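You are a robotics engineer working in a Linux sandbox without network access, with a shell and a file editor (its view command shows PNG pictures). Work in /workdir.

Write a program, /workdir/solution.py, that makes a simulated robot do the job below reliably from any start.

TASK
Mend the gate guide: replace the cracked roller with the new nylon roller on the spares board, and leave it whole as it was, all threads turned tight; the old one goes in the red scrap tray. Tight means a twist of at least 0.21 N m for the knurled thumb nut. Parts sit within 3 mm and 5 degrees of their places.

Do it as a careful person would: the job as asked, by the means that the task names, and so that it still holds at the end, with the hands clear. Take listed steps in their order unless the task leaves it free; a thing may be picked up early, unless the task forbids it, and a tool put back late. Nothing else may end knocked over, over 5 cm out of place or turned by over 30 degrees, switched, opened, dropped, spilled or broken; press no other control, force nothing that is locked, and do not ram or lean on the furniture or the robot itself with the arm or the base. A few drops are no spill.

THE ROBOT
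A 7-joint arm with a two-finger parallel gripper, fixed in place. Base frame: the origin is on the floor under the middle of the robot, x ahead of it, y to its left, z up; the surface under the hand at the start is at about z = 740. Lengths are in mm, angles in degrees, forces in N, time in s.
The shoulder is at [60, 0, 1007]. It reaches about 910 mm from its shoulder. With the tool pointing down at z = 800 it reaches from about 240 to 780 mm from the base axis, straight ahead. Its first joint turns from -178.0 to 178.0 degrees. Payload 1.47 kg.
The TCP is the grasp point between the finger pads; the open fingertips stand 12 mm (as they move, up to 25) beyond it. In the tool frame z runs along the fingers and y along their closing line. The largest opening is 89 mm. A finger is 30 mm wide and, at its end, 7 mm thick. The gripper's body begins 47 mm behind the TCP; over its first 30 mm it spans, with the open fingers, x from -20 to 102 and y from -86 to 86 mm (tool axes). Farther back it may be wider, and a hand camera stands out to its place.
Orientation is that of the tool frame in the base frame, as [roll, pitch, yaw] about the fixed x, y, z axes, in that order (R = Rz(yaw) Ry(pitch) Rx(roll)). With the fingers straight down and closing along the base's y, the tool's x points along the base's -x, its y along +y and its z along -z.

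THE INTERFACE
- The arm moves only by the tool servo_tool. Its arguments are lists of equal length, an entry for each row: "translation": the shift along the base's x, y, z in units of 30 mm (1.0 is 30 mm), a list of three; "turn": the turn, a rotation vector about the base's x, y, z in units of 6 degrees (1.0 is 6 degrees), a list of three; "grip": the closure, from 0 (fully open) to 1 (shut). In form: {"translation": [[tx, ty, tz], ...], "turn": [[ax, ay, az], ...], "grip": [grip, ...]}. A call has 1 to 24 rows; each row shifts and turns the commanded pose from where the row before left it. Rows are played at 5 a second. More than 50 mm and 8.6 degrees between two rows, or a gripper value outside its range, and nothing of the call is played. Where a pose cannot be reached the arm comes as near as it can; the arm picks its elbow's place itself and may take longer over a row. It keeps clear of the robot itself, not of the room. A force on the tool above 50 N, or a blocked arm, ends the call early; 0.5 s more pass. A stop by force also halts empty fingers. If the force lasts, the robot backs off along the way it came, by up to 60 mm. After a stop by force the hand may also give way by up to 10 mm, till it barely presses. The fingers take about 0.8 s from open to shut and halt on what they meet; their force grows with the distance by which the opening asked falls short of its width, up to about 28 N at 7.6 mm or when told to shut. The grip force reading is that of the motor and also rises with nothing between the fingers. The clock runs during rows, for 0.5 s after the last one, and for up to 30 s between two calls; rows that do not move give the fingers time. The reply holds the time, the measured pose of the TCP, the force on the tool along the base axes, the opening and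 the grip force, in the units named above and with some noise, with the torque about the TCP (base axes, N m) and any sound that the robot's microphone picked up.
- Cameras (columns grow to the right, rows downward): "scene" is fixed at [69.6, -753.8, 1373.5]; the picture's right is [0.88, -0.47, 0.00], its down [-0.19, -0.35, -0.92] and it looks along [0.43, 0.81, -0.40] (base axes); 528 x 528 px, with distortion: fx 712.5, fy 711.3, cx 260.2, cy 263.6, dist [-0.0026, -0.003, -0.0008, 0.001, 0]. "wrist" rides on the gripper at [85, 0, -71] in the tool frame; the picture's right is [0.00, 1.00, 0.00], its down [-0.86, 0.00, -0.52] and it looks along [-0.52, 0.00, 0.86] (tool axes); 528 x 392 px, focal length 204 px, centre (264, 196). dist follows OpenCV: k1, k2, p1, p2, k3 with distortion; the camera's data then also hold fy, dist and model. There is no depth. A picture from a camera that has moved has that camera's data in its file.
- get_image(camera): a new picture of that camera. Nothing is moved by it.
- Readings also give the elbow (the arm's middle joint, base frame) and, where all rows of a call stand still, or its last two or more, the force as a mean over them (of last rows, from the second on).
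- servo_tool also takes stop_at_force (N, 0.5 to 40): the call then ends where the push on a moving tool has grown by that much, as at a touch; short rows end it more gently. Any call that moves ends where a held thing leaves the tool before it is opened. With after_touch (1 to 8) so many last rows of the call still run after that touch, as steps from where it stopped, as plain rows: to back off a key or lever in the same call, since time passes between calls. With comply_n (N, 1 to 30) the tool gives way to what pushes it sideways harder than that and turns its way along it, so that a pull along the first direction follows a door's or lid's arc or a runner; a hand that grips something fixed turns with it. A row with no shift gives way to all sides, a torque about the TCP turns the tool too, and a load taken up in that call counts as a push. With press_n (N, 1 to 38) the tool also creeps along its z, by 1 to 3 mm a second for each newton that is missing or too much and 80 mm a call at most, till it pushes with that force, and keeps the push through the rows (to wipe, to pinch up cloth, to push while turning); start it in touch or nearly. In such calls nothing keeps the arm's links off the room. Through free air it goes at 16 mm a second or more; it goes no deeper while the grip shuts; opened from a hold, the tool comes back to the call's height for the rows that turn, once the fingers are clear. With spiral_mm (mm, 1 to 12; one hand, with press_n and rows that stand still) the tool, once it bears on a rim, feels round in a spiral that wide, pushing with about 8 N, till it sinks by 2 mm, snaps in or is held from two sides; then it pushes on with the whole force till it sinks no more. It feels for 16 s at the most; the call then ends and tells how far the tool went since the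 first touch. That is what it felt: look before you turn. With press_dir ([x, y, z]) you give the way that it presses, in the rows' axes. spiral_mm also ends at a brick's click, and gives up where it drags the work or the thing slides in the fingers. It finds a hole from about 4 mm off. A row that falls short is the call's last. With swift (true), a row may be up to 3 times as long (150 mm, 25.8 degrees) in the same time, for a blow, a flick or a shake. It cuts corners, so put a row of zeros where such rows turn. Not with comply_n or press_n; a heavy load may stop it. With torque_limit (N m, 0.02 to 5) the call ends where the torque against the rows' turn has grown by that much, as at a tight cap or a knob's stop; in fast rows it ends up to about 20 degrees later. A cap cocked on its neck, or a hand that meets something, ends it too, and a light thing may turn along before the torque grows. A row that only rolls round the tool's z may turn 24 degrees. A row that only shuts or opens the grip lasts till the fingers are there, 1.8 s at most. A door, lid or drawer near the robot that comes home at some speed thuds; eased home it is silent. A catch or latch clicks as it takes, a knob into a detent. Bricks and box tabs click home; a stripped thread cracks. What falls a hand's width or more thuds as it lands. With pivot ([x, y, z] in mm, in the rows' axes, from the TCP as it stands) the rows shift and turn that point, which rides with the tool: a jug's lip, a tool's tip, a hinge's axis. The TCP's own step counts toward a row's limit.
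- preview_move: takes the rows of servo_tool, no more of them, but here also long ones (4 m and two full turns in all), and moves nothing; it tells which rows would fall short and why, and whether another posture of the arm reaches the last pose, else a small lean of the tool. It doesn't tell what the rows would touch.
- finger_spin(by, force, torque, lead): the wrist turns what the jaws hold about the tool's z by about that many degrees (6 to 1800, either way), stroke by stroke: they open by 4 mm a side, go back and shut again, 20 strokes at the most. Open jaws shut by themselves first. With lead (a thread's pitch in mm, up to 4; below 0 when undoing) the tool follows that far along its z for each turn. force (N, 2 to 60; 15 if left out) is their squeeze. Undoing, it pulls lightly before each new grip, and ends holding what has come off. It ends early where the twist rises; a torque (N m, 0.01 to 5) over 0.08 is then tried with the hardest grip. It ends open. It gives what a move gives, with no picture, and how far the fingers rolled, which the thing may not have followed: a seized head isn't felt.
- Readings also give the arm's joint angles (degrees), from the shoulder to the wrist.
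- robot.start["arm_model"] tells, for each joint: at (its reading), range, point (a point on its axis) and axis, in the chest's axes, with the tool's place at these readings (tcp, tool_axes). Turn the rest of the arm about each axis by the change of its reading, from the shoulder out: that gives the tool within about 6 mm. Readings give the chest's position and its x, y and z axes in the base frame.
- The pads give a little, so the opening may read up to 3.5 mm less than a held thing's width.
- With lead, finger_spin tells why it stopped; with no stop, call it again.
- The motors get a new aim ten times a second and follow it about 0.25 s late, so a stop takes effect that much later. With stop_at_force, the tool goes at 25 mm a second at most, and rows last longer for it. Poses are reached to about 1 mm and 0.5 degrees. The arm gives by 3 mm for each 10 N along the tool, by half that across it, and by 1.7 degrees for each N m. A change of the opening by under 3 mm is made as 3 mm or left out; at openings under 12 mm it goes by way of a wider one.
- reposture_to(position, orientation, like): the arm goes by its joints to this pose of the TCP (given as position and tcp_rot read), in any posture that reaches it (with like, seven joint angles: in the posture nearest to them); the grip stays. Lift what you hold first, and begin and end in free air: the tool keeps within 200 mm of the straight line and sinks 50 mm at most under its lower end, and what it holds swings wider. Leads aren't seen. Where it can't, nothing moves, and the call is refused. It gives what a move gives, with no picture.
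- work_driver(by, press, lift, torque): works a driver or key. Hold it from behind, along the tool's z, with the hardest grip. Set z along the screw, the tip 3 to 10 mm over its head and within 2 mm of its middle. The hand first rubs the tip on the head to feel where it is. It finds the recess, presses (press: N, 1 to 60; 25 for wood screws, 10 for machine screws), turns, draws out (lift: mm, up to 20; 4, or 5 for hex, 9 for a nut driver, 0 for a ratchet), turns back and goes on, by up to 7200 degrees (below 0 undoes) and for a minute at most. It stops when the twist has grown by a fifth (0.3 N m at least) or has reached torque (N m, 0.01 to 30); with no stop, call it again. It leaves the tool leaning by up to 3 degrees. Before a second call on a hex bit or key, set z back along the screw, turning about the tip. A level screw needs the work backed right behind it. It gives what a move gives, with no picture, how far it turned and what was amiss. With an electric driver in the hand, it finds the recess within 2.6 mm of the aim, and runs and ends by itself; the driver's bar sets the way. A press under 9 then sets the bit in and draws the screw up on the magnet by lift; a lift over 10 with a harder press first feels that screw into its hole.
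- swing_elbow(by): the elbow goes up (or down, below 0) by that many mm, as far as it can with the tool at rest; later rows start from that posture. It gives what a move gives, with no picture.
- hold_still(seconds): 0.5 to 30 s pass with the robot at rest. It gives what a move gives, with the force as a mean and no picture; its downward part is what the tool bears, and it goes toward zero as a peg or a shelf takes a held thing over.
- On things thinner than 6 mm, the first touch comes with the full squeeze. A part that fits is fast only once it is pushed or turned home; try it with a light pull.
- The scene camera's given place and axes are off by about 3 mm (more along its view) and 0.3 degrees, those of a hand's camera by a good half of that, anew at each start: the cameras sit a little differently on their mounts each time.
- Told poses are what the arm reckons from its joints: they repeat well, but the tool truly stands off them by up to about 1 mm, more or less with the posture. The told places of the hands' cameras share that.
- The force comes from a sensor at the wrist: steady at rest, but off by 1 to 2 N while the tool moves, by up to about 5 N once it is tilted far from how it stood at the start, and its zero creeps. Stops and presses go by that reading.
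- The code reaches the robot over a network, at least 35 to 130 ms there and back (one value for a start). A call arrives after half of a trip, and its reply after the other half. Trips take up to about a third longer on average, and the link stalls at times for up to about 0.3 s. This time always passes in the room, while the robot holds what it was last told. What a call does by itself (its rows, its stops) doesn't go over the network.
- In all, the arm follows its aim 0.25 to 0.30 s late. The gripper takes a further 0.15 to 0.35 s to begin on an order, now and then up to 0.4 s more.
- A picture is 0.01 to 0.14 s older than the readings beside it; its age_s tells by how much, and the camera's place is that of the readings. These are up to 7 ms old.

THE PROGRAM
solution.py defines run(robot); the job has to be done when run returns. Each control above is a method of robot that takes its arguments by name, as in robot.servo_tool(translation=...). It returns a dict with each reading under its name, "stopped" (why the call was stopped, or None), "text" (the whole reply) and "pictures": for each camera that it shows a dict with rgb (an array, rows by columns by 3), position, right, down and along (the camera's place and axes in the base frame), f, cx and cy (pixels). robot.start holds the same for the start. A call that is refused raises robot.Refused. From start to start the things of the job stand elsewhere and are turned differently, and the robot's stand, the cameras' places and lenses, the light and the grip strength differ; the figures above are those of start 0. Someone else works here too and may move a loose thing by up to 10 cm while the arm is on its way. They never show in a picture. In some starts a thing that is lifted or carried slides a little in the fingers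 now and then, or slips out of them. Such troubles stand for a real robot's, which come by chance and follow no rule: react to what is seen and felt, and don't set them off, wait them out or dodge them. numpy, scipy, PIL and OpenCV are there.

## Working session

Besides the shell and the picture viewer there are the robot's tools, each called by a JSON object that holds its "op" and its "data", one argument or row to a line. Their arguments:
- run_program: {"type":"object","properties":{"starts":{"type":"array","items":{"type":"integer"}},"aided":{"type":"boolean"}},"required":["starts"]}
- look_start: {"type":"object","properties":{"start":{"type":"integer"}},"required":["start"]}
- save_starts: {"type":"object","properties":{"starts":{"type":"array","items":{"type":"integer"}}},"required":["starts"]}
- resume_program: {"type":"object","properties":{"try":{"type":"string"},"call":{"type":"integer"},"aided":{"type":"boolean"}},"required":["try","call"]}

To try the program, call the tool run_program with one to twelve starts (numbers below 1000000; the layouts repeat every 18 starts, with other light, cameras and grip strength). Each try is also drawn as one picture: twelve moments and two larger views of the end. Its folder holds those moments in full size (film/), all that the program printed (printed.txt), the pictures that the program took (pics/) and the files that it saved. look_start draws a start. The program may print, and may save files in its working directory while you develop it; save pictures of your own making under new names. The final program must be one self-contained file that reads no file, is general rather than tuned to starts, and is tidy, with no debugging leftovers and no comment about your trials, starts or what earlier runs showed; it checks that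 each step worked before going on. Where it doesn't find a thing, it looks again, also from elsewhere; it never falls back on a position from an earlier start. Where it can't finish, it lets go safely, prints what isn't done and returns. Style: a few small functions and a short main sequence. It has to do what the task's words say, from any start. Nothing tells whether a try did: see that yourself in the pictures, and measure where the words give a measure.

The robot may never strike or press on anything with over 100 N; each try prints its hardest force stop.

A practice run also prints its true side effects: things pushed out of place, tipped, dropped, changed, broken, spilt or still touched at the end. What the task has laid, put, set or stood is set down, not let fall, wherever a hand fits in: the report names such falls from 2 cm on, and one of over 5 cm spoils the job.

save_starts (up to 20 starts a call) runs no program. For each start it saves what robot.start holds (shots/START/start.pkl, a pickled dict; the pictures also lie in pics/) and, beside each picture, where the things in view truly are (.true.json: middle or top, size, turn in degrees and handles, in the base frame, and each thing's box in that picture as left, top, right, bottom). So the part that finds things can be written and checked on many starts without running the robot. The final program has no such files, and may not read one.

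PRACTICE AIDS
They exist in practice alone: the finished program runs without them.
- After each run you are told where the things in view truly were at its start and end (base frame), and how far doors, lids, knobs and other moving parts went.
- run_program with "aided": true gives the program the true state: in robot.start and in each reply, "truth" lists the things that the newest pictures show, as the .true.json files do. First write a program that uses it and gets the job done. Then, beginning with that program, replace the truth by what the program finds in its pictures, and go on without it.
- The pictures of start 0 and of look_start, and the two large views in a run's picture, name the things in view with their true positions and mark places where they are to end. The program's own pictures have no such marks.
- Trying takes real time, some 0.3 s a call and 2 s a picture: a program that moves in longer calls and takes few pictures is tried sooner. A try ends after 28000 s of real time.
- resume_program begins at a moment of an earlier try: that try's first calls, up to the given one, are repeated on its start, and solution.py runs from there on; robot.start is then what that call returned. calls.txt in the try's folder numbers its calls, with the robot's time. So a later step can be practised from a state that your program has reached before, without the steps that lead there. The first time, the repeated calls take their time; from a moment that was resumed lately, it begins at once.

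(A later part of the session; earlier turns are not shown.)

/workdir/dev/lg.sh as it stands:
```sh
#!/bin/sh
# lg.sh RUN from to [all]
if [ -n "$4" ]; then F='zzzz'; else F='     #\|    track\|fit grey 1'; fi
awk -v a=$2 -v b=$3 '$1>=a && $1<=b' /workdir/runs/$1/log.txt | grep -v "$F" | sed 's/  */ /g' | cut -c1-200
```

{"op": "run_program", "data": {
  "starts": [36,43,45,52,53,101,112,114,138,37,41,46],
  "aided": true
}}

```text
start 36: the program ran to its end; ended at 1396 s after 415 calls; force stops 0; side effects: none; picture: runs/028_start36/film.png
truly, at the start (base frame, mm): gate guide base middle [610.0, 250.0, 789.0], turned -60.0 degrees; nylon roller middle [587.0, 289.0, 786.0], turned -60.0 degrees; roller spacer middle [587.0, 289.0, 812.0], turned -60.0 degrees; nylon roller middle [633.0, 547.0, 775.0], turned -29.0 degrees; roller spacer middle [632.0, 211.0, 812.0], turned -60.0 degrees; guide bridge middle [610.0, 250.0, 823.0], turned -60.0 degrees; knurled thumb nut middle [587.0, 289.0, 835.0], turned -60.0 degrees; knurled thumb nut middle [632.0, 211.0, 835.0], turned -60.0 degrees; cracked roller middle [632.0, 211.0, 786.0], turned -60.0 degrees; guide scrap top [664.0, 22.0, 744.0], turned -82.0 degrees
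truly, at the end (base frame, mm): gate guide base middle [607.0, 248.0, 789.0], turned -60.0 degrees; nylon roller middle [585.0, 287.0, 786.0], turned -60.0 degrees; roller spacer middle [585.0, 287.0, 812.0], turned -60.0 degrees; nylon roller middle [630.0, 209.0, 786.0], turned -78.0 degrees; roller spacer middle [630.0, 209.0, 812.0], turned -53.0 degrees; guide bridge middle [607.0, 248.0, 823.0], turned 120.0 degrees; knurled thumb nut middle [585.0, 287.0, 835.0], turned -94.0 degrees; knurled thumb nut middle [630.0, 209.0, 835.0], turned 82.0 degrees; cracked roller middle [665.0, 22.0, 764.0], turned -59.0 degrees; guide scrap top [664.0, 22.0, 744.0], turned -82.0 degrees; red scrap tray middle [664.0, 22.0, 757.0], turned -82.0 degrees
580 take off the thumb nut: the fingers don't hold it
1396 The gate guide is mended.

start 43: the program ran to its end; ended at 1639 s after 578 calls; force stops 0; side effects: none; picture: runs/028_start43/film.png
truly, at the start (base frame, mm): gate guide base middle [498.0, 334.0, 789.0], turned -76.0 degrees; nylon roller middle [487.0, 378.0, 786.0], turned -76.0 degrees; roller spacer middle [487.0, 378.0, 812.0], turned -76.0 degrees; nylon roller middle [539.0, 507.0, 775.0], turned 167.0 degrees; roller spacer middle [508.0, 290.0, 812.0], turned -76.0 degrees; guide bridge middle [498.0, 334.0, 823.0], turned -76.0 degrees; knurled thumb nut middle [487.0, 378.0, 835.0], turned -76.0 degrees; knurled thumb nut middle [508.0, 290.0, 835.0], turned -76.0 degrees; cracked roller middle [508.0, 290.0, 786.0], turned -76.0 degrees; guide scrap top [569.0, 10.0, 744.0], turned -97.0 degrees; red scrap tray middle [569.0, 10.0, 757.0], turned -97.0 degrees
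truly, at the end (base frame, mm): gate guide base middle [499.0, 334.0, 789.0], turned -76.0 degrees; nylon roller middle [488.0, 378.0, 786.0], turned -76.0 degrees; roller spacer middle [488.0, 378.0, 812.0], turned -76.0 degrees; nylon roller middle [510.0, 290.0, 786.0], turned 167.0 degrees; roller spacer middle [510.0, 290.0, 812.0], turned -77.0 degrees; guide bridge middle [499.0, 334.0, 823.0], turned -76.0 degrees; knurled thumb nut middle [488.0, 378.0, 835.0], turned -155.0 degrees; knurled thumb nut middle [509.0, 290.0, 835.0], turned 83.0 degrees; cracked roller middle [570.0, 11.0, 764.0], turned -77.0 degrees; guide scrap top [569.0, 10.0, 744.0], turned -97.0 degrees; red scrap tray middle [569.0, 10.0, 757.0], turned -97.0 degrees
963 put on the thumb nut: it isn't on its stud
1103 put on the thumb nut: the fingers don't hold it
1639 The gate guide is mended.

start 45: the program ran to its end; ended at 1421 s after 458 calls; force stops 0; side effects: none; picture: runs/028_start45/film.png
truly, at the start (base frame, mm): gate guide base middle [584.0, 320.0, 789.0], turned -95.0 degrees; nylon roller middle [588.0, 365.0, 786.0], turned -95.0 degrees; roller spacer middle [588.0, 365.0, 812.0], turned -95.0 degrees; nylon roller middle [590.0, 668.0, 775.0], turned 22.0 degrees; roller spacer middle [580.0, 275.0, 812.0], turned -95.0 degrees; guide bridge middle [584.0, 320.0, 823.0], turned -95.0 degrees; knurled thumb nut middle [588.0, 365.0, 835.0], turned -95.0 degrees; knurled thumb nut middle [580.0, 275.0, 835.0], turned -95.0 degrees; cracked roller middle [580.0, 275.0, 786.0], turned -95.0 degrees; guide scrap top [659.0, 87.0, 744.0], turned -100.0 degrees; red scrap tray middle [659.0, 87.0, 757.0], turned -100.0 degrees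; leaflet middle [850.0, 360.0, 873.0], turned -90.0 degrees
truly, at the end (base frame, mm): gate guide base middle [587.0, 318.0, 789.0], turned -95.0 degrees; nylon roller middle [591.0, 363.0, 786.0], turned -95.0 degrees; roller spacer middle [591.0, 363.0, 812.0], turned -95.0 degrees; nylon roller middle [583.0, 274.0, 786.0], turned 18.0 degrees; roller spacer middle [583.0, 273.0, 812.0], turned -94.0 degrees; guide bridge middle [587.0, 318.0, 823.0], turned -95.0 degrees; knurled thumb nut middle [591.0, 363.0, 835.0], turned 104.0 degrees; knurled thumb nut middle [583.0, 274.0, 835.0], turned -90.0 degrees; cracked roller middle [662.0, 87.0, 764.0], turned -95.0 degrees; guide scrap top [659.0, 87.0, 744.0], turned -100.0 degrees; red scrap tray middle [659.0, 87.0, 757.0], turned -100.0 degrees
735 put on the new roller: it has moved
1421 The gate guide is mended.

start 52: the program ran to its end; ended at 1282 s after 357 calls; force stops 0; side effects: none; picture: runs/028_start52/film.png
truly, at the start (base frame, mm): gate guide base middle [559.0, 275.0, 789.0], turned -88.0 degrees; nylon roller middle [557.0, 320.0, 786.0], turned -88.0 degrees; roller spacer middle [557.0, 320.0, 812.0], turned -88.0 degrees; nylon roller middle [643.0, 517.0, 775.0], turned -92.0 degrees; roller spacer middle [561.0, 230.0, 812.0], turned -88.0 degrees; guide bridge middle [559.0, 275.0, 823.0], turned -88.0 degrees; knurled thumb nut middle [557.0, 320.0, 835.0], turned -88.0 degrees; knurled thumb nut middle [561.0, 230.0, 835.0], turned -88.0 degrees; cracked roller middle [561.0, 230.0, 786.0], turned -88.0 degrees; guide scrap top [593.0, -11.0, 744.0], turned -93.0 degrees; spares board middle [565.0, 511.0, 747.0], turned -84.0 degrees
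truly, at the end (base frame, mm): gate guide base middle [559.0, 274.0, 789.0], turned -87.0 degrees; nylon roller middle [557.0, 319.0, 786.0], turned -87.0 degrees; roller spacer middle [557.0, 319.0, 812.0], turned -87.0 degrees; nylon roller middle [562.0, 230.0, 786.0], turned -125.0 degrees; roller spacer middle [562.0, 230.0, 812.0], turned -86.0 degrees; guide bridge middle [560.0, 274.0, 823.0], turned -87.0 degrees; knurled thumb nut middle [557.0, 319.0, 835.0], turned -111.0 degrees; knurled thumb nut middle [561.0, 230.0, 835.0], turned -50.0 degrees; cracked roller middle [595.0, -11.0, 764.0], turned -88.0 degrees; guide scrap top [593.0, -11.0, 744.0], turned -93.0 degrees; red scrap tray middle [593.0, -11.0, 757.0], turned -93.0 degrees
1282 The gate guide is mended.

start 53: the program ran to its end; ended at 3462 s after 1699 calls; force stops 0; side effects: none; picture: runs/028_start53/film.png
truly, at the start (base frame, mm): gate guide base middle [470.0, 307.0, 789.0], turned -65.0 degrees; nylon roller middle [451.0, 348.0, 786.0], turned -65.0 degrees; roller spacer middle [451.0, 348.0, 812.0], turned -65.0 degrees; nylon roller middle [573.0, 466.0, 760.0], turned -1.0 degrees; roller spacer middle [489.0, 266.0, 812.0], turned -65.0 degrees; guide bridge middle [470.0, 307.0, 823.0], turned -65.0 degrees; knurled thumb nut middle [451.0, 348.0, 835.0], turned -65.0 degrees; knurled thumb nut middle [489.0, 266.0, 835.0], turned -65.0 degrees; cracked roller middle [489.0, 266.0, 786.0], turned -65.0 degrees; guide scrap top [562.0, 80.0, 744.0], turned -62.0 degrees; red scrap tray middle [562.0, 80.0, 757.0], turned -62.0 degrees; spares board middle [580.0, 610.0, 747.0], turned -92.0 degrees; leaflet middle [800.0, 360.0,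 873.0], turned -90.0 degrees
truly, at the end (base frame, mm): gate guide base middle [468.0, 306.0, 789.0], turned -65.0 degrees; nylon roller middle [449.0, 347.0, 786.0], turned -65.0 degrees; roller spacer middle [449.0, 347.0, 812.0], turned -65.0 degrees; nylon roller middle [310.0, 3.0, 760.0], turned 162.0 degrees; roller spacer middle [357.0, 67.0, 746.0], turned -64.0 degrees; guide bridge middle [308.0, 291.0, 744.0], turned -101.0 degrees; knurled thumb nut middle [390.0, 132.0, 748.0], turned 87.0 degrees; knurled thumb nut middle [389.0, 215.0, 748.0], turned -115.0 degrees; cracked roller middle [562.0, 81.0, 764.0], turned -64.0 degrees; guide scrap top [562.0, 80.0, 744.0], turned -62.0 degrees
589 take off the thumb nut: the fingers don't hold it
676 take off the thumb nut: the fingers don't hold it
1549 put on the new roller: it isn't to be seen
2004 put on the new roller: it isn't to be seen
2579 put on the new roller: it isn't to be seen
3022 put on the new roller: it isn't to be seen
3453 put on the new roller: it isn't to be seen
3462 Not done: put on the new roller; put on the spacer; put on the bridge; put on the thumb nut; put on the thumb nut

start 101: the program ran to its end; ended at 1394 s after 411 calls; force stops 0; side effects: none; picture: runs/028_start101/film.png
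truly, at the start (base frame, mm): gate guide base middle [667.0, 157.0, 789.0], turned -54.0 degrees; nylon roller middle [641.0, 193.0, 786.0], turned -54.0 degrees; roller spacer middle [641.0, 193.0, 812.0], turned -54.0 degrees; nylon roller middle [750.0, 433.0, 775.0], turned 1.0 degrees; roller spacer middle [694.0, 121.0, 812.0], turned -54.0 degrees; guide bridge middle [667.0, 157.0, 823.0], turned -54.0 degrees; knurled thumb nut middle [641.0, 193.0, 835.0], turned -54.0 degrees; knurled thumb nut middle [694.0, 121.0, 835.0], turned -54.0 degrees; cracked roller middle [694.0, 121.0, 786.0], turned -54.0 degrees; guide scrap top [692.0, -71.0, 744.0], turned -97.0 degrees; spares board middle [668.0, 452.0, 747.0], turned -80.0 degrees
truly, at the end (base frame, mm): gate guide base middle [668.0, 157.0, 789.0], turned -54.0 degrees; nylon roller middle [641.0, 193.0, 786.0], turned -54.0 degrees; roller spacer middle [641.0, 193.0, 812.0], turned -54.0 degrees; nylon roller middle [695.0, 121.0, 786.0], turned -40.0 degrees; roller spacer middle [695.0, 121.0, 812.0], turned -53.0 degrees; guide bridge middle [669.0, 157.0, 823.0], turned 126.0 degrees; knurled thumb nut middle [641.0, 193.0, 835.0], turned 65.0 degrees; knurled thumb nut middle [694.0, 121.0, 835.0], turned -108.0 degrees; cracked roller middle [694.0, -70.0, 764.0], turned -54.0 degrees; guide scrap top [692.0, -71.0, 744.0], turned -97.0 degrees; red scrap tray middle [692.0, -71.0, 757.0], turned -97.0 degrees
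1394 The gate guide is mended.

start 112: the program ran to its end; ended at 1298 s after 391 calls; force stops 0; side effects: none; picture: runs/028_start112/film.png
truly, at the start (base frame, mm): gate guide base middle [534.0, 249.0, 789.0], turned -106.0 degrees; nylon roller middle [547.0, 293.0, 786.0], turned -106.0 degrees; roller spacer middle [547.0, 293.0, 812.0], turned -106.0 degrees; nylon roller middle [518.0, 543.0, 775.0], turned 48.0 degrees; guide bridge middle [534.0, 249.0, 823.0], turned -106.0 degrees; knurled thumb nut middle [547.0, 293.0, 835.0], turned -106.0 degrees; knurled thumb nut middle [522.0, 206.0, 835.0], turned -106.0 degrees; cracked roller middle [522.0, 206.0, 786.0], turned -106.0 degrees; guide scrap top [576.0, -35.0, 744.0], turned -71.0 degrees
truly, at the end (base frame, mm): gate guide base middle [533.0, 249.0, 789.0], turned -106.0 degrees; nylon roller middle [545.0, 292.0, 786.0], turned -106.0 degrees; nylon roller middle [521.0, 206.0, 786.0], turned 48.0 degrees; guide bridge middle [533.0, 250.0, 823.0], turned -105.0 degrees; knurled thumb nut middle [545.0, 292.0, 835.0], turned 158.0 degrees; knurled thumb nut middle [521.0, 206.0, 835.0], turned 154.0 degrees; cracked roller middle [576.0, -35.0, 764.0], turned -106.0 degrees; guide scrap top [576.0, -35.0, 744.0], turned -71.0 degrees; red scrap tray middle [576.0, -35.0, 757.0], turned -71.0 degrees
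773 put on the bridge: it has moved
1298 The gate guide is mended.

start 114: the program ran to its end; ended at 1301 s after 380 calls; force stops 0; side effects: none; picture: runs/028_start114/film.png
truly, at the start (base frame, mm): gate guide base middle [595.0, 207.0, 789.0], turned -126.0 degrees; nylon roller middle [621.0, 244.0, 786.0], turned -126.0 degrees; roller spacer middle [621.0, 244.0, 812.0], turned -126.0 degrees; nylon roller middle [574.0, 523.0, 775.0], turned 46.0 degrees; roller spacer middle [568.0, 171.0, 812.0], turned -126.0 degrees; guide bridge middle [595.0, 207.0, 823.0], turned -126.0 degrees; knurled thumb nut middle [621.0, 244.0, 835.0], turned -126.0 degrees; knurled thumb nut middle [568.0, 171.0, 835.0], turned -126.0 degrees; cracked roller middle [568.0, 171.0, 786.0], turned -126.0 degrees; guide scrap top [613.0, -14.0, 744.0], turned -76.0 degrees; red scrap tray middle [613.0, -14.0, 757.0], turned -76.0 degrees
truly, at the end (base frame, mm): gate guide base middle [595.0, 206.0, 789.0], turned -126.0 degrees; nylon roller middle [621.0, 243.0, 786.0], turned -126.0 degrees; roller spacer middle [621.0, 243.0, 812.0], turned -126.0 degrees; nylon roller middle [568.0, 169.0, 786.0], turned 54.0 degrees; roller spacer middle [568.0, 170.0, 812.0], turned -126.0 degrees; guide bridge middle [595.0, 206.0, 823.0], turned -126.0 degrees; knurled thumb nut middle [621.0, 243.0, 835.0], turned 153.0 degrees; knurled thumb nut middle [568.0, 170.0, 835.0], turned -53.0 degrees; cracked roller middle [615.0, -13.0, 764.0], turned -126.0 degrees; guide scrap top [613.0, -14.0, 744.0], turned -76.0 degrees; red scrap tray middle [613.0, -14.0, 757.0], turned -76.0 degrees
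1301 The gate guide is mended.

start 138: the program ran to its end; ended at 1334 s after 398 calls; force stops 0; side effects: none; picture: runs/028_start138/film.png
truly, at the start (base frame, mm): gate guide base middle [251.0, -466.0, 789.0], turned -175.0 degrees; nylon roller middle [296.0, -462.0, 786.0], turned -175.0 degrees; roller spacer middle [296.0, -462.0, 812.0], turned -175.0 degrees; nylon roller middle [254.0, -590.0, 760.0], turned 144.0 degrees; roller spacer middle [206.0, -469.0, 812.0], turned -175.0 degrees; guide bridge middle [251.0, -466.0, 823.0], turned -175.0 degrees; knurled thumb nut middle [296.0, -462.0, 835.0], turned -175.0 degrees; knurled thumb nut middle [206.0, -469.0, 835.0], turned -175.0 degrees; cracked roller middle [206.0, -469.0, 786.0], turned -175.0 degrees; guide scrap top [-8.0, -557.0, 744.0], turned -172.0 degrees
truly, at the end (base frame, mm): gate guide base middle [250.0, -463.0, 789.0], turned -175.0 degrees; nylon roller middle [295.0, -459.0, 786.0], turned -176.0 degrees; roller spacer middle [295.0, -459.0, 812.0], turned -176.0 degrees; nylon roller middle [205.0, -466.0, 786.0], turned 142.0 degrees; roller spacer middle [205.0, -467.0, 812.0], turned -175.0 degrees; guide bridge middle [249.0, -463.0, 823.0], turned 4.0 degrees; knurled thumb nut middle [295.0, -459.0, 835.0], turned 46.0 degrees; knurled thumb nut middle [205.0, -466.0, 835.0], turned -147.0 degrees; cracked roller middle [-9.0, -558.0, 764.0], turned -174.0 degrees; guide scrap top [-8.0, -557.0, 744.0], turned -172.0 degrees; red scrap tray middle [-8.0, -557.0, 757.0], turned -172.0 degrees; leaflet middle [260.0, -750.0, 873.0], turned -180.0 degrees
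814 put on the thumb nut: it has moved
856 put on the thumb nut: it has moved
1334 The gate guide is mended.

start 37: the program ran to its end; ended at 1315 s after 383 calls; force stops 0; side effects: none; picture: runs/028_start37/film.png
truly, at the start (base frame, mm): gate guide base middle [542.0, 239.0, 789.0], turned -128.0 degrees; nylon roller middle [569.0, 274.0, 786.0], turned -128.0 degrees; roller spacer middle [569.0, 274.0, 812.0], turned -128.0 degrees; nylon roller middle [724.0, 530.0, 775.0], turned -78.0 degrees; roller spacer middle [514.0, 204.0, 812.0], turned -128.0 degrees; guide bridge middle [542.0, 239.0, 823.0], turned -128.0 degrees; knurled thumb nut middle [569.0, 274.0, 835.0], turned -128.0 degrees; knurled thumb nut middle [514.0, 204.0, 835.0], turned -128.0 degrees; cracked roller middle [514.0, 204.0, 786.0], turned -128.0 degrees; guide scrap top [695.0, 15.0, 744.0], turned -109.0 degrees
truly, at the end (base frame, mm): gate guide base middle [540.0, 240.0, 789.0], turned -128.0 degrees; nylon roller middle [568.0, 275.0, 786.0], turned -128.0 degrees; roller spacer middle [568.0, 275.0, 812.0], turned -128.0 degrees; nylon roller middle [512.0, 205.0, 786.0], turned -63.0 degrees; roller spacer middle [512.0, 205.0, 812.0], turned -128.0 degrees; guide bridge middle [540.0, 240.0, 823.0], turned -128.0 degrees; knurled thumb nut middle [568.0, 275.0, 835.0], turned -166.0 degrees; knurled thumb nut middle [512.0, 204.0, 835.0], turned 178.0 degrees; cracked roller middle [695.0, 16.0, 764.0], turned -128.0 degrees; guide scrap top [695.0, 15.0, 744.0], turned -109.0 degrees
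1315 The gate guide is mended.

start 41: the program ran to its end; ended at 1359 s after 408 calls; force stops 0; side effects: none; picture: runs/028_start41/film.png
truly, at the start (base frame, mm): gate guide base middle [190.0, -486.0, 789.0], turned -116.0 degrees; nylon roller middle [210.0, -446.0, 786.0], turned -116.0 degrees; roller spacer middle [210.0, -446.0, 812.0], turned -116.0 degrees; nylon roller middle [330.0, -583.0, 760.0], turned -148.0 degrees; roller spacer middle [170.0, -526.0, 812.0], turned -116.0 degrees; guide bridge middle [190.0, -486.0, 823.0], turned -116.0 degrees; knurled thumb nut middle [210.0, -446.0, 835.0], turned -116.0 degrees; knurled thumb nut middle [170.0, -526.0, 835.0], turned -116.0 degrees; cracked roller middle [170.0, -526.0, 786.0], turned -116.0 degrees; guide scrap top [-14.0, -527.0, 744.0], turned 171.0 degrees; red scrap tray middle [-14.0, -527.0, 757.0], turned 171.0 degrees
truly, at the end (base frame, mm): gate guide base middle [189.0, -486.0, 789.0], turned -116.0 degrees; nylon roller middle [209.0, -445.0, 786.0], turned -116.0 degrees; roller spacer middle [209.0, -445.0, 812.0], turned -116.0 degrees; nylon roller middle [170.0, -526.0, 786.0], turned -148.0 degrees; roller spacer middle [170.0, -526.0, 812.0], turned -100.0 degrees; guide bridge middle [189.0, -485.0, 823.0], turned -116.0 degrees; knurled thumb nut middle [209.0, -445.0, 835.0], turned -100.0 degrees; knurled thumb nut middle [169.0, -526.0, 835.0], turned 25.0 degrees; cracked roller middle [-14.0, -529.0, 764.0], turned -116.0 degrees; guide scrap top [-14.0, -527.0, 744.0], turned 171.0 degrees; red scrap tray middle [-14.0, -527.0, 757.0], turned 171.0 degrees; leaflet middle [248.0, -750.0, 873.0], turned -180.0 degrees
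1359 The gate guide is mended.

start 46: the program ran to its end; ended at 1241 s after 368 calls; force stops 0; side effects: none; picture: runs/028_start46/film.png
truly, at the start (base frame, mm): gate guide base middle [552.0, 301.0, 789.0], turned -96.0 degrees; nylon roller middle [556.0, 346.0, 786.0], turned -96.0 degrees; roller spacer middle [556.0, 346.0, 812.0], turned -96.0 degrees; nylon roller middle [576.0, 495.0, 760.0], turned -126.0 degrees; roller spacer middle [547.0, 256.0, 812.0], turned -96.0 degrees; guide bridge middle [552.0, 301.0, 823.0], turned -96.0 degrees; knurled thumb nut middle [556.0, 346.0, 835.0], turned -96.0 degrees; knurled thumb nut middle [547.0, 256.0, 835.0], turned -96.0 degrees; cracked roller middle [547.0, 256.0, 786.0], turned -96.0 degrees; guide scrap top [588.0, 83.0, 744.0], turned -110.0 degrees
truly, at the end (base frame, mm): gate guide base middle [552.0, 301.0, 789.0], turned -96.0 degrees; nylon roller middle [557.0, 346.0, 786.0], turned -96.0 degrees; roller spacer middle [557.0, 346.0, 812.0], turned -96.0 degrees; nylon roller middle [547.0, 256.0, 786.0], turned -111.0 degrees; roller spacer middle [547.0, 256.0, 812.0], turned -96.0 degrees; guide bridge middle [552.0, 301.0, 823.0], turned -97.0 degrees; knurled thumb nut middle [557.0, 346.0, 835.0], turned -29.0 degrees; knurled thumb nut middle [547.0, 256.0, 835.0], turned 142.0 degrees; cracked roller middle [589.0, 83.0, 764.0], turned -96.0 degrees; guide scrap top [588.0, 83.0, 744.0], turned -110.0 degrees; red scrap tray middle [588.0, 83.0, 757.0], turned -110.0 degrees
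1241 The gate guide is mended.
```

```bash
cd /workdir; python3 dev/rep.py runs/028_*; dev/lg.sh 028_start53 0 110 | grep -v hyp | tail -20;  dev/lg.sh 028_start53 560 1560 | grep -v "hyp\|pic " | head -120
```

```text
028_start101 like>=0.88 (-0.4) (0.58) (-0.2) -960 (3.71) -960 (6.76) -720 (8.49) (0.00) -970 (3.46) -970 (6.79) -250H new:1 (0.67) spa:2 (-0.1) bri:1 (0.01) thu:1 1010 (4.24) 1010 (0.69) 137T 20T (-0.0) thu:1 1010 (4.22) 1010 (0.62) 173T 21T (-0.0) !1394.4  The gate guide is mended.!
028_start112 like>=0.84 (-0.1) (0.79) (-0.4) -870 (3.00) -860 (6.43) -500H (-0.0) -860 (2.68) -860 (5.91) -500H new:1 (0.07) REPOST spa:1 (0.99) !772.6  put on the bridge: it has moved! bri:1 (0.12) thu:1 1130 (3.34) 1042T 40 (-0.4) thu:1 1110 (3.55) 1074T 40 (-0.5) !1297.6  The gate guide is mended.!
028_start114 like>=0.87 REPOST (-1.0) (2.16) (0.29) -870 (2.43) -870 (5.94) -510H (0.46) -870 (3.65) -880 (4.37) -870 (6.17) new:2 (-0.1) spa:1 (1.41) bri:1 (1.34) thu:1 1090 (3.41) 1071T 40 (-0.0) thu:2 1100 (2.04) 1063T 40 (0.51) !1300.7  The gate guide is mended.!
028_start138 like>=0.88 (-0.7) (-0.2) (0.01) -840 (2.51) -840 (5.72) -480H (0.11) -840 (3.01) -840 (6.00) -572 (7.69) new:1 (-0.3) spa:1 (0.33) bri:1 (0.95) FIND806.3[345, -306, 745, 5, 180]/[346.0, -305.0, 748.0, 0] !814.4  put on the thumb nut: it has moved! FIND845.3[345, -306, 745, 0, 180]/[346.0, -305.0, 748.0, 0] !855.7  put on the thumb nut: it has moved! REPOST thu:1 1160 (2.72) 1005T 40 (-0.5) thu:1 1140 (4.06) 1047T 40 (-0.0) !1333.7  The gate guide is mended.!
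028_start36 like>=0.91 (0.05) (0.54) (-0.5) -980 (2.73) -980 (6.78) -620H (-0.1) -990 (3.16) -990 (6.78) -810H !579.7  take off the thumb nut: the fingers don't hold it! new:1 (0.35) spa:1 (0.68) bri:1 (0.28) thu:1 980 (4.04) 1000 (-0.1) 217T 40 (-0.1) thu:1 990 (4.12) 990 (0.58) 204T 1T (-0.1) !1395.6  The gate guide is mended.!
028_start37 like>=0.86 (-1.3) (0.65) (0.16) -880 (2.93) -880 (6.61) -845 (8.14) (-0.0) -880 (2.99) -890 (6.41) -530H new:2 (0.31) spa:1 (1.04) bri:1 (1.69) thu:1 1080 (3.92) 1071T 40 (0.41) thu:1 1090 (3.67) 1090 (0.05) 17T 20T (0.18) !1315.4  The gate guide is mended.!
028_start41 like>=0.91 (-1.3) (1.44) (0.24) -920 (3.55) -920 (7.25) -370H (0.19) -920 (3.58) -920 (7.07) -550H new:2 (2.77) spa:2 (2.89) bri:2 (2.50) thu:1 1050 (5.98) 1050 (1.64) 116T 40 (2.14) 1T 20T (2.12) 1T 40 (1.83) thu:1 1050 REPOST (4.14) 1010 (0.47) 122T 40 (0.29) !1359.0  The gate guide is mended.!
028_start43 like>=0.89 (-1.1) (0.28) (0.09) -850 (3.10) -850 (5.56) -490H (-0.0) -840 (2.83) -840 (5.51) -840 (7.34) new:4 (0.44) REPOST spa:3 (1.07) bri:3 (-0.3) thu:1 250<the grip shut on nothing> !962.8  put on the thumb nut: it isn't on its stud! FIND1002.8[680, 422, 745, 0, 180]/[680.0, 424.0, 748.0, 0] FIND1036.8[324, 420, 755, 59, 90]/[323.0, 418.0, 755.0, 90] !1102.9  put on the thumb nut: the fingers don't hold it! FIND1140.0[424, 401, 755, 9, 90]/[419.0, 400.0, 755.0, 90] FIND1179.1[321, 414, 754, 62, 45]/[320.0, 413.0, 752.0, 45] thu:1 1120 (3.63) 1053T 20T (-0.1) thu:1 1130 (3.55) 1066T 40 (-0.1) !1639.3  The gate guide is mended.!
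028_start45 like>=0.88 (-1.2) (0.05) (-0.2) -850 (2.52) -850 (5.81) -636 (8.73) (0.07) -850 (2.73) -850 (5.91) -544<it turns too hard, or the strokes slip, at about 0.45 N m> (7.47) !735.2  put on the new roller: it has moved! new:1 (-0.8) spa:2 (0.55) bri:6 (1.19) thu:1 1120 (4.49) 1120 (0.57) 159T 40 (-0.2) thu:1 1120 (3.70) 1039T 17T (-0.0) !1420.8  The gate guide is mended.!
028_start46 like>=0.84 (-0.2) (0.55) (-0.5) -860 (2.70) -850 (5.54) -670H (0.08) -850 (3.01) -850 (5.96) -490H new:1 (0.23) spa:1 (0.81) REPOST bri:1 (1.09) thu:1 1130 (3.51) 1034T 40 (-0.2) thu:1 1120 (3.74) 1050T 40 (0.25) !1241.0  The gate guide is mended.!
028_start52 like>=0.82 (0.26) (0.64) (0.20) -850 (2.92) -840 (5.70) -598H (-0.1) -840 (2.81) -840 (5.56) -660H new:1 (0.12) spa:2 REPOST (0.99) bri:1 (1.36) thu:1 1140 (3.65) 1048T 40 (0.08) thu:1 1130 (3.54) 1066T 40 (-0.0) !1282.4  The gate guide is mended.!
028_start53 like>=0.90 (-0.1) (2.26) FIND63.1[572, 465, 760, 89, 90]/[573.0, 466.0, 760.0, 90] REPOST (-0.2) -810 (2.41) -840 (5.37) -695<it turns too hard, or the strokes slip, at about 0.44 N m> (7.10) (-1.2) -830 (0.79) -830 (3.36) -830H !588.6  take off the thumb nut: the fingers don't hold it! (5.80) -290H !675.5  take off the thumb nut: the fingers don't hold it! REPOST FIND896.1[572, 465, 760, 89, 90]/[573.0, 466.0, 760.0, 90] FIND1166.4[772, -352, 855, 115, 90]/[310.0, 3.0, 760.0, 0] !1549.3  put on the new roller: it isn't to be seen! FIND1631.1[720, -389, 794, 270, 90]/[310.0, 3.0, 760.0, 0] !2003.9  put on the new roller: it isn't to be seen! FIND2229.8[740, -403, 837, 90, 90]/[310.0, 3.0, 760.0, 0] !2578.8  put on the new roller: it isn't to be seen! !3021.8  put on the new roller: it isn't to be seen! !3453.2  put on the new roller: it isn't to be seen! !3461.6  Not done: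 put on the new roller; put on the spacer; put on the bridge; put!
 49.9 pic 10 overview call 34
 49.9 < patches tray[559.24 67.89 757.5 208.06 0. ] = ([563.24 79.89 757.5 120. 0. ]) TRUTH [562.0, 80.0, 757.0] -62.0 0 cpu 0.4
 49.9 fit red 1 from [563.24 79.89 757.5 120. 0. ] by [-1.01 -0.32 0. -1.63 0. ] q 0.85 
 49.9 fit red 1 from [563.24 79.89 757.5 210. 0. ] by [12.17 -3.75 0. -1.88 0. ] q 0.41 
 49.9 < find_tray = None cpu 2.0
 49.9 > find new roller
 55.2 pic 11 overview call 37
 55.2 < patches new roller = ([565.01 458.19 785. 0. 0. ] [469.01 302.19 785. 0. 0. ] [925.01 42.19 785. 0. 0. ] [869.01 -1.81 785. 0. 0. ]) cpu 0.0
 59.4 pic 12 examine call 40
 63.1 pic 13 examine call 43
 63.1 < patches new roller = ([569.01 462.19 760. 0. 0. ]) cpu 0.1
 63.1 < find new roller[572.08 465.38 760. 88.6 90. ] = None TRUTH [573.0, 466.0, 760.0] -1.0 90 cpu 7.3
 63.1 > lay_aside thumb nut[449.92 346.94 838. 115.1 0. ]
 63.1 > unscrew thumb nut[449.92 346.94 838. 115.1 0. ]
 63.1 > rise_of thumb nut[449.92 346.94 838. 115.1 0. ]
 80.0 pic 14 close_look call 48
 80.0 fit brass 1 from [450.02 346.88 838. 114.99 0. ] by [ 0. 0. -0.38 0. 0. ] q 0.80 
 80.0 fit brass 1 from [450.02 346.88 842. 114.99 0. ] by [ 0. 0. -4.38 0. 0. ] q 0.80 
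 80.0 fit brass 1 from [450.02 346.88 846. 114.99 0. ] by [ 0. 0. -8.37 0. 0. ] q 0.80 
 80.0 < rise_of thumb nut[450.02 346.88 837.62 114.99 0. ] = -0.22 TRUTH [451.0, 348.0, 835.0] -65.0 0 cpu 1.3
 585.3 < unscrew thumb nut[486.8 266.5 847. 0. 0. ] = None TRUTH [487.0, 266.0, 848.0] -96.0 0 cpu 2.9
 586.1 < free_spot = [389.02 146.13 770.9 115.27 -0.5 ] cpu 0.0
 586.1 > set_down [389.02 146.13 770.9 115.27 -0.5 ]
 588.6 PRINT take off the thumb nut: the fingers don't hold it
 601.7 < patches thumb nut[293.05 338.08 751. 115.6 0. ] = ([293.05 338.08 751. 0. 0. ]) TRUTH [293.0, 338.0, 748.0] 87.0 0 cpu 0.1
 614.1 < patches thumb nut[484.27 263.08 862.6 222.6 -0.1 ] = () TRUTH [487.0, 266.0, 842.0] -103.0 0 cpu 0.0
 629.7 < patches new roller[572.08 465.38 760. 88.6 90. ] = ([568.08 461.38 760. 0. 0. ]) TRUTH [573.0, 466.0, 760.0] -1.0 90 cpu 0.0
 629.7 > lay_aside thumb nut[486.62 264.48 845.9 115.27 0. ]
 629.7 > unscrew thumb nut[486.62 264.48 845.9 115.27 0. ]
 629.7 > rise_of thumb nut[486.62 264.48 845.9 115.27 0. ]
 639.4 fit brass 1 from [486.69 264.47 838. 115.12 0. ] by [0. 0. 8.07 0. 0. ] q 0.70 
 639.4 fit brass 1 from [486.69 264.47 842. 115.12 0. ] by [0. 0. 4.93 0. 0. ] q 0.69 
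 639.4 fit brass 1 from [486.69 264.47 846. 115.12 0. ] by [0. 0. 0.93 0. 0. ] q 0.69 
 639.4 < rise_of thumb nut[486.69 264.47 846.07 115.12 0. ] = 5.80 TRUTH [487.0, 266.0, 842.0] -103.0 0 cpu 0.7
 670.4 < unscrew thumb nut[488.9 266.4 847. 0. 0. ] = None TRUTH [487.0, 265.0, 848.0] -22.0 1 cpu 0.9
 671.2 < free_spot = [389.02 146.13 771.6 115.12 -0.5 ] cpu 0.0
 671.2 > set_down [389.02 146.13 771.6 115.12 -0.5 ]
 675.5 PRINT take off the thumb nut: the fingers don't hold it
 686.4 < patches thumb nut[292.32 337.23 751. 115.6 0. ] = ([388.32 217.23 751. 0. 0. ] [292.32 337.23 751. 0. 0. ] [376.32 245.23 775. 0. 0. ]) TRUTH [293.0, 338.0, 748.0] 87.0 0 cpu 0.1
 703.7 < patches thumb nut[388.42 214.69 745. 0. 180. ] = ([292.42 338.69 751. 0. 0. ] [388.42 214.69 751. 0. 0. ] [316.42 318.69 775. 0. 0. ]) TRUTH [389.0, 215.0, 748.0] -115.0 180 cpu 0.0
 714.2 < patches thumb nut[430.36 195.85 786.3 161.4 -0.4 ] = ([294.36 335.85 751. 0. 0. ] [318.36 315.85 775. 0. 0. ]) TRUTH [389.0, 215.0, 748.0] -115.0 180 cpu 0.0
 725.6 < patches thumb nut[290.76 337.99 751. 0. 0. ] = ([294.76 337.99 751. 0. 0. ]) TRUTH [293.0, 338.0, 748.0] 87.0 0 cpu 0.0
 744.3 < patches new roller[571.99 465.17 760. 88.81 90. ] = ([567.99 461.17 760. 0. 0. ]) TRUTH [573.0, 466.0, 760.0] -1.0 90 cpu 0.1
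 744.3 > lay_aside thumb nut[292.65 337.03 751. 0. 0. ]
 744.3 > find thumb nut[292.65 337.03 751. 0. 0. ]
 758.7 < patches thumb nut[292.65 337.03 751. 0. 0. ] = ([292.65 337.03 751. 0. 0. ]) TRUTH [293.0, 338.0, 748.0] 87.0 0 cpu 0.1
 758.7 < find thumb nut[292.46 337.01 751. 0. 0. ] = None TRUTH [293.0, 338.0, 748.0] 87.0 0 cpu 9.1
 758.7 < plan_grasp thumb nut[292.46 337.01 751. 0. 0. ] = ([292.46 337.01 768.67 115.12 0. ] 50 0.00) TRUTH [293.0, 338.0, 748.0] 87.0 0 cpu 0.0
 758.7 > pick_up thumb nut[292.46 337.01 751. 0. 0. ]
 770.7 fit brass 1 from [292.46 337.01 751. 0. 0. ] by [ 0.09 -0.07 0. 0. 0. ] q 0.69 
 775.6 < pick_up thumb nut[292.46 337.01 751. 0. 0. ] = None TRUTH [292.0, 338.0, 748.0] 87.0 0 cpu 0.5
 775.6 < free_spot = [389.05 130.07 768.8 115.12 -0.2 ] cpu 0.1
 775.6 > set_down [389.05 130.07 768.8 115.12 -0.2 ]
 784.6 < set_down [389.05 130.07 768.8 115.12 -0.2 ] = None cpu 0.4
 784.6 < lay_aside thumb nut[389.89 130.83 751. 115.1 0.1 ] = None TRUTH [390.0, 132.0, 748.0] 87.0 0 cpu 10.1
 784.6 > lay_aside bridge[467.59 305.21 823. 115.12 0. ]
 801.9 < free_spot = [309. 290.04 766.9 79.36 -0. ] cpu 0.7
 801.9 > set_down [309. 290.04 766.9 79.36 -0. ]
 811.4 < set_down [309. 290.04 766.9 79.36 -0. ] = None cpu 0.3
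 811.4 < lay_aside bridge[308. 290.31 744. 79.2 0.2 ] = None TRUTH [308.0, 291.0, 744.0] -101.0 0 cpu 2.0
 811.4 > lay_aside spacer[486.59 264.75 812. 115.16 0. ]
 826.0 < free_spot = [357.15 65.84 766.2 115.13 0. ] cpu 1.6
 826.0 > set_down [357.15 65.84 766.2 115.13 0. ]
 836.5 < set_down [357.15 65.84 766.2 115.13 0. ] = None cpu 0.5
 836.5 < lay_aside spacer[356.77 66.88 746. 115.4 0. ] = None TRUTH [357.0, 67.0, 746.0] -64.0 0 cpu 3.0
 837.9 > scrap cracked roller[486.57 264.84 786. 115.13 0. ]
 837.9 > find_tray 
 843.9 < patches tray[562.22 79.57 757.5 118.37 0. ] = ([562.22 79.57 757.5 120. 0. ]) TRUTH [562.0, 80.0, 757.0] -62.0 0 cpu 0.4
 843.9 fit red 1 from [562.22 79.57 757.5 120. 0. ] by [ 0.25 0.08 0. -2. 0. ] q 0.83 
 843.9 fit red 1 from [562.22 79.57 757.5 210. 0. ] by [ 0.02 0.12 0. 10.43 0. ] q 0.20 
 843.9 < find_tray = None cpu 1.3
 862.4 > set_down [562.42 79.78 786.14 114.9 -0.3 ]
 871.8 < set_down [562.42 79.78 786.14 114.9 -0.3 ] = None cpu 0.4
 871.8 > find_tray 
 878.0 < patches tray[562.48 79.65 757.5 118. 0. ] = ([562.48 79.65 757.5 120. 0. ]) TRUTH [562.0, 80.0, 757.0] -62.0 0 cpu 0.3
 878.0 fit red 1 from [562.48 79.65 757.5 120. 0. ] by [ 0.06 0.47 0. -1.81 0. ] q 0.84 
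 878.0 fit red 1 from [562.48 79.65 757.5 210. 0. ] by [ 0.54 -0.85 0. 10.1 0. ] q 0.19 
 878.0 < find_tray = None cpu 1.1
 878.0 > find cracked roller[562.81 79.88 764.14 114.9 0.1 ]
 885.2 < patches cracked roller[562.81 79.88 764.14 114.9 0.1 ] = ([562.81 79.88 772. 0. 0. ]) TRUTH [562.0, 81.0, 764.0] -64.0 0 cpu 0.1
 885.2 < find cracked roller[561.83 79.48 764. 114.9 0. ] = None TRUTH [562.0, 81.0, 764.0] -64.0 0 cpu 2.4
 885.2 < scrap cracked roller[561.83 79.48 764. 114.9 0. ] = None TRUTH [562.0, 81.0, 764.0] -64.0 0 cpu 6.5
 885.2 > put_on new roller[572.01 465.33 760. 88.63 90. ]
 885.2 > find new roller[572.01 465.33 760. 88.63 90. ]
 896.1 < patches new roller[572.01 465.33 760. 88.63 90. ] = ([568.01 461.33 760. 0. 0. ]) TRUTH [573.0, 466.0, 760.0] -1.0 90 cpu 0.0
 896.1 < find new roller[571.88 465.13 760. 88.75 90. ] = None TRUTH [573.0, 466.0, 760.0] -1.0 90 cpu 5.9
 896.1 < plan_grasp new roller[571.88 465.13 760. 88.75 90. ] = ([571.72 457.67 770.13 -91.25 -28. ] 60 90.00) TRUTH [573.0, 466.0, 760.0] -1.0 90 cpu 0.0
 896.1 > pick_up new roller[571.88 465.13 760. 88.75 90. ]
 907.2 fit white 1 from [571.88 465.13 760. 88.75 90. ] by [-0.25 -0.19 0. 0. 0. ] q 0.94 
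 912.8 < pick_up new roller[571.88 465.13 760. 88.75 90. ] = None TRUTH [572.0, 466.0, 760.0] -1.0 90 cpu 0.9
 912.8 < free_spot = [303.95 -6.84 767.53 60.49 61.7 ] cpu 7.6
 912.8 > set_down [303.95 -6.84 767.53 60.49 61.7 ]
 937.0 < set_down [303.95 -6.84 767.53 60.49 61.7 ] = None cpu 1.1
 937.0 > find new roller[309.29 2.47 760.02 60.44 -0.1 ]
 947.1 < patches new roller[309.29 2.47 760.02 60.44 -0.1 ] = ([305.29 2.47 772. 0. 0. ] [ 217.29 -129.53 772. 0. 0. ] [ 249.29 -113.53 808. 0. 0. ] [197.29 -1.53 820. 0. 0. ]) TRUTH [310.0, 3.0, 760.
 958.2 < patches new roller[309.29 2.47 760.02 60.44 -0.1 ] = ([335.39 345.17 760. 0. 0. ] [443.39 277.17 760. 0. 0. ] [431.39 305.17 760. 0. 0. ]) TRUTH [310.0, 3.0, 760.0] 162.0 0 cpu 0.1
 970.1 < patches new roller[309.29 2.47 760.02 60.44 -0.1 ] = ([311.39 245.17 785. 0. 0. ] [327.39 333.17 785. 0. 0. ] [323.39 301.17 785. 0. 0. ] [871.39 5.17 785. 0. 0. ]) TRUTH [310.0, 3.0, 760.0] 
 977.5 < patches new roller[309.29 2.47 760.02 60.44 -0.1 ] = ([203.39 273.17 808. 0. 0. ] [307.39 285.17 760. 0. 0. ] [315.39 325.17 760. 0. 0. ] [203.39 325.17 796. 0. 0. ]) TRUTH [310.0, 3.0, 760.0
 993.5 < patches new roller[309.29 2.47 760.02 60.44 -0.1 ] = ([203.39 353.17 784. 0. 0. ] [207.39 401.17 796. 0. 0. ] [235.39 353.17 832. 0. 0. ] [195.39 429.17 772. 0. 0. ]) TRUTH [310.0, 3.0, 760.0
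1008.4 < patches new roller[309.29 2.47 760.02 60.44 -0.1 ] = ([211.39 321.17 808. 0. 0. ] [315.39 337.17 760. 0. 0. ] [207.39 373.17 796. 0. 0. ] [179.39 321.17 760. 0. 0. ]) TRUTH [310.0, 3.0, 760.0
1020.4 < patches new roller[309.29 2.47 760.02 60.44 -0.1 ] = ([312.17 7.77 785. 0. 0. ] [332.17 335.77 785. 0. 0. ] [316.17 251.77 785. 0. 0. ] [208.17 -96.23 785. 0. 0. ]) TRUTH [310.0, 3.0, 760.0] 
1030.1 < patches new roller[309.29 2.47 760.02 60.44 -0.1 ] = ([304.17 -0.23 772. 0. 0. ] [200.17 3.77 820. 0. 0. ] [ 204.17 -132.23 760. 0. 0. ] [ 252.17 -112.23 808. 0. 0. ]) TRUTH [310.0, 3.0, 760.
1039.9 < patches new roller[309.29 2.47 760.02 60.44 -0.1 ] = ([ 72.17 91.77 784. 0. 0. ] [ 96.17 123.77 808. 0. 0. ] [ 60.17 295.77 796. 0. 0. ] [ 80.17 319.77 808. 0. 0. ]) TRUTH [310.0, 3.0, 760.0]
1053.5 < patches new roller[309.29 2.47 760.02 60.44 -0.1 ] = ([312.44 344.71 785. 0. 0. ] [304.44 312.71 785. 0. 0. ] [296.44 268.71 785. 0. 0. ] [ 76.44 344.71 785. 0. 0. ]) TRUTH [310.0, 3.0, 760.0
1062.0 < patches new roller[309.29 2.47 760.02 60.44 -0.1 ] = ([-19.56 308.71 808. 0. 0. ] [-39.56 284.71 772. 0. 0. ] [ -7.56 336.71 832. 0. 0. ] [ 24.44 376.71 844. 0. 0. ]) TRUTH [310.0, 3.0, 760.0
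1075.0 < patches new roller[309.29 2.47 760.02 60.44 -0.1 ] = ([120.1 30.44 785. 0. 0. ] [296.1 266.44 785. 0. 0. ] [312.1 350.44 785. 0. 0. ] [200.1 226.44 785. 0. 0. ]) TRUTH [310.0, 3.0, 760.0] 162
1083.3 < patches new roller[309.29 2.47 760.02 60.44 -0.1 ] = ([ 60.1 66.44 760. 0. 0. ] [ 84.1 90.44 784. 0. 0. ] [132.1 290.44 796. 0. 0. ] [136.1 130.44 820. 0. 0. ]) TRUTH [310.0, 3.0, 760.0] 162.
1097.5 < patches new roller[309.29 2.47 760.02 60.44 -0.1 ] = ([ 44.1 126.44 796. 0. 0. ] [-51.9 318.44 808. 0. 0. ] [-27.9 358.44 820. 0. 0. ] [-59.9 286.44 760. 0. 0. ]) TRUTH [310.0, 3.0, 760.0] 16
1116.3 < patches new roller[309.29 2.47 760.02 60.44 -0.1 ] = ([398.97 126.19 785. 0. 0. ] [894.97 126.19 785. 0. 0. ] [426.97 290.19 785. 0. 0. ] [ 822.97 -361.81 785. 0. 0. ]) TRUTH [310.0, 3.0, 760
1123.4 < patches new roller[309.29 2.47 760.02 60.44 -0.1 ] = ([306.97 242.19 760. 0. 0. ] [310.97 274.19 760. 0. 0. ] [334.97 254.19 784. 0. 0. ] [334.97 222.19 796. 0. 0. ]) TRUTH [310.0, 3.0, 760.0
1137.8 < patches new roller[309.29 2.47 760.02 60.44 -0.1 ] = ([322.97 322.19 760. 0. 0. ] [310.97 294.19 760. 0. 0. ] [326.97 354.19 760. 0. 0. ] [346.97 302.19 784. 0. 0. ]) TRUTH [310.0, 3.0, 760.0
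1157.0 < patches new roller[309.29 2.47 760.02 60.44 -0.1 ] = ([ 746.97 -373.81 856. 0. 0. ] [ 758.97 -409.81 832. 0. 0. ] [ 750.97 -337.81 856. 0. 0. ] [ 806.97 -381.81 784. 0. 0. ]) TRUTH [310.0, 3.
1166.4 < patches new roller[ 793.16 -397.26 808.68 24.04 90. ] = ([ 753.16 -393.26 844. 0. 0. ] [ 753.16 -337.26 856. 0. 0. ] [ 761.16 -425.26 820. 0. 0. ] [ 809.16 -381.26 784. 0. 0. ]) TRUTH [310.0,
1166.4 < find new roller[ 772.28 -351.86 854.7 114.99 90. ] = None TRUTH [310.0, 3.0, 760.0] 162.0 0 cpu 110.5
1166.4 preview would fall short: row 1, 2, 3, 4, 5, 6, 7, 8, 9, 10, 11, 12 (row 1: joint 1 at its end (1 is at the shoulder); short by 12.0 mm and 12.0 degrees; another posture of the arm reaches the 
1166.4 preview would fall short: row 1, 2, 3, 4, 5, 6, 7, 8, 9, 10, 11, 12 (row 1: joint 1 at its end (1 is at the shoulder); short by 11.0 mm and 12.0 degrees; another posture of the arm reaches the 
1166.4 preview would fall short: row 1, 2, 3, 4, 5, 6, 7, 8, 9, 10, 11, 12 (row 1: joint 1 at its end (1 is at the shoulder); short by 12.0 mm and 12.0 degrees; another posture of the arm reaches the 
1166.4 preview would fall short: row 8, 9, 10, 11, 12 (row 8: joint 1, 7 at its end (1 is at the shoulder); short by 7.0 mm and 3.0 degrees; another posture of the arm reaches the last pose)
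1166.4 preview would fall short: row 1, 2, 3, 4, 5, 6, 7, 8, 9, 10, 11, 12 (row 1: joint 1 at its end (1 is at the shoulder); short by 11.0 mm and 12.0 degrees; another posture of the arm reaches the 
1166.4 preview would fall short: row 5, 6, 7, 8, 9, 10, 11, 12 (row 5: joint 1 at its end (1 is at the shoulder); short by 9.0 mm and 4.0 degrees; another posture of the arm reaches the last pose)
1166.4 preview would fall short: row 8, 9, 10, 11, 12 (row 8: joint 7 at its end (1 is at the shoulder); short by 7.0 mm and 3.0 degrees; another posture of the arm reaches the last pose)
1166.4 preview would fall short: row 8, 9, 10, 11, 12 (row 8: joint 1, 7 at its end (1 is at the shoulder); short by 8.0 mm and 3.0 degrees; another posture of the arm reaches the last pose)
1166.4 preview would fall short: row 1, 2, 3, 4, 5, 6, 7, 8, 9, 10, 11, 12 (row 1: joint 1 at its end (1 is at the shoulder); short by 7.0 mm and 2.0 degrees; another posture of the arm reaches the la
1166.4 preview would fall short: row 6, 7, 8, 9, 10, 11, 12 (row 6: joint 1 at its end (1 is at the shoulder); short by 10.0 mm and 4.0 degrees; another posture of the arm reaches the last pose)
1166.4 preview would fall short: row 4, 5, 6, 7, 8, 9, 10, 11, 12 (row 4: joint 1 at its end (1 is at the shoulder); short by 10.0 mm and 4.0 degrees; another posture of the arm reaches the last pose)
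1166.4 preview would fall short: row 8, 9, 10, 11, 12 (row 8: joint 1, 7 at its end (1 is at the shoulder); short by 7.0 mm and 3.0 degrees; another posture of the arm reaches the last pose)
1166.4 preview would fall short: row 1, 2, 3, 4, 5, 6, 7, 8, 9, 10, 11, 12 (row 1: joint 1 at its end (1 is at the shoulder); short by 10.0 mm and 4.0 degrees; another posture of the arm reaches the l
1166.4 preview would fall short: row 1, 2, 3, 4, 5, 6, 7, 8, 9, 10, 11, 12 (row 1: joint 1 at its end (1 is at the shoulder); short by 5.0 mm and 2.0 degrees; another posture of the arm reaches the la
1166.4 preview would fall short: row 1, 2, 3, 4, 5, 6, 7, 8, 9, 10, 11, 12 (row 1: joint 1 at its end (1 is at the shoulder); short by 7.0 mm and 3.0 degrees; another posture of the arm reaches the la
1166.4 preview would fall short: row 5, 6, 7, 8, 9, 10, 11, 12 (row 5: joint 1 at its end (1 is at the shoulder); short by 9.0 mm and 4.0 degrees; another posture of the arm reaches the last pose)
1166.4 preview would fall short: row 8, 9, 10, 11, 12 (row 8: joint 7 at its end (1 is at the shoulder); short by 7.0 mm and 3.0 degrees; another posture of the arm reaches the last pose)
1166.4 preview would fall short: row 8, 9, 10, 11, 12 (row 8: joint 1, 7 at its end (1 is at the shoulder); short by 8.0 mm and 3.0 degrees; another posture of the arm reaches the last pose)
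1166.4 preview would fall short: row 1, 2, 3, 4, 5, 6, 7, 8, 9, 10, 11, 12 (row 1: joint 1 at its end (1 is at the shoulder); short by 11.0 mm and 4.0 degrees; another posture of the arm reaches the l
1166.4 preview would fall short: row 1, 2, 3, 4, 5, 6, 7, 8, 9, 10, 11, 12 (row 1: joint 1 at its end (1 is at the shoulder); short by 9.0 mm and 3.0 degrees; another posture of the arm reaches the la
1166.4 preview would fall short: row 1, 2, 3, 4, 5, 6, 7, 8, 9, 10, 11, 12 (row 1: joint 1 at its end (1 is at the shoulder); short by 11.0 mm and 4.0 degrees; another posture of the arm reaches the l
1166.4 preview would fall short: row 1, 2, 3, 4, 5, 6, 7, 8, 9, 10, 11, 12 (row 1: joint 1 at its end (1 is at the shoulder); short by 7.0 mm and 2.0 degrees; another posture of the arm reaches the la
1166.4 preview would fall short: row 6, 7, 8, 9, 10, 11, 12 (row 6: joint 1 at its end (1 is at the shoulder); short by 10.0 mm and 4.0 degrees; another posture of the arm reaches the last pose)
1166.4 preview would fall short: row 4, 5, 6, 7, 8, 9, 10, 11, 12 (row 4: joint 1 at its end (1 is at the shoulder); short by 10.0 mm and 4.0 degrees; another posture of the arm reaches the last pose)
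1166.4 preview would fall short: row 1, 2, 3, 4, 5, 6, 7, 8, 9, 10, 11, 12 (row 1: joint 1 at its end (1 is at the shoulder); short by 10.0 mm and 4.0 degrees; another posture of the arm reaches the l
1166.4 preview would fall short: row 1, 2, 3, 4, 5, 6, 7, 8, 9, 10, 11, 12 (row 1: joint 1 at its end (1 is at the shoulder); short by 10.0 mm and 4.0 degrees; another posture of the arm reaches the l
```

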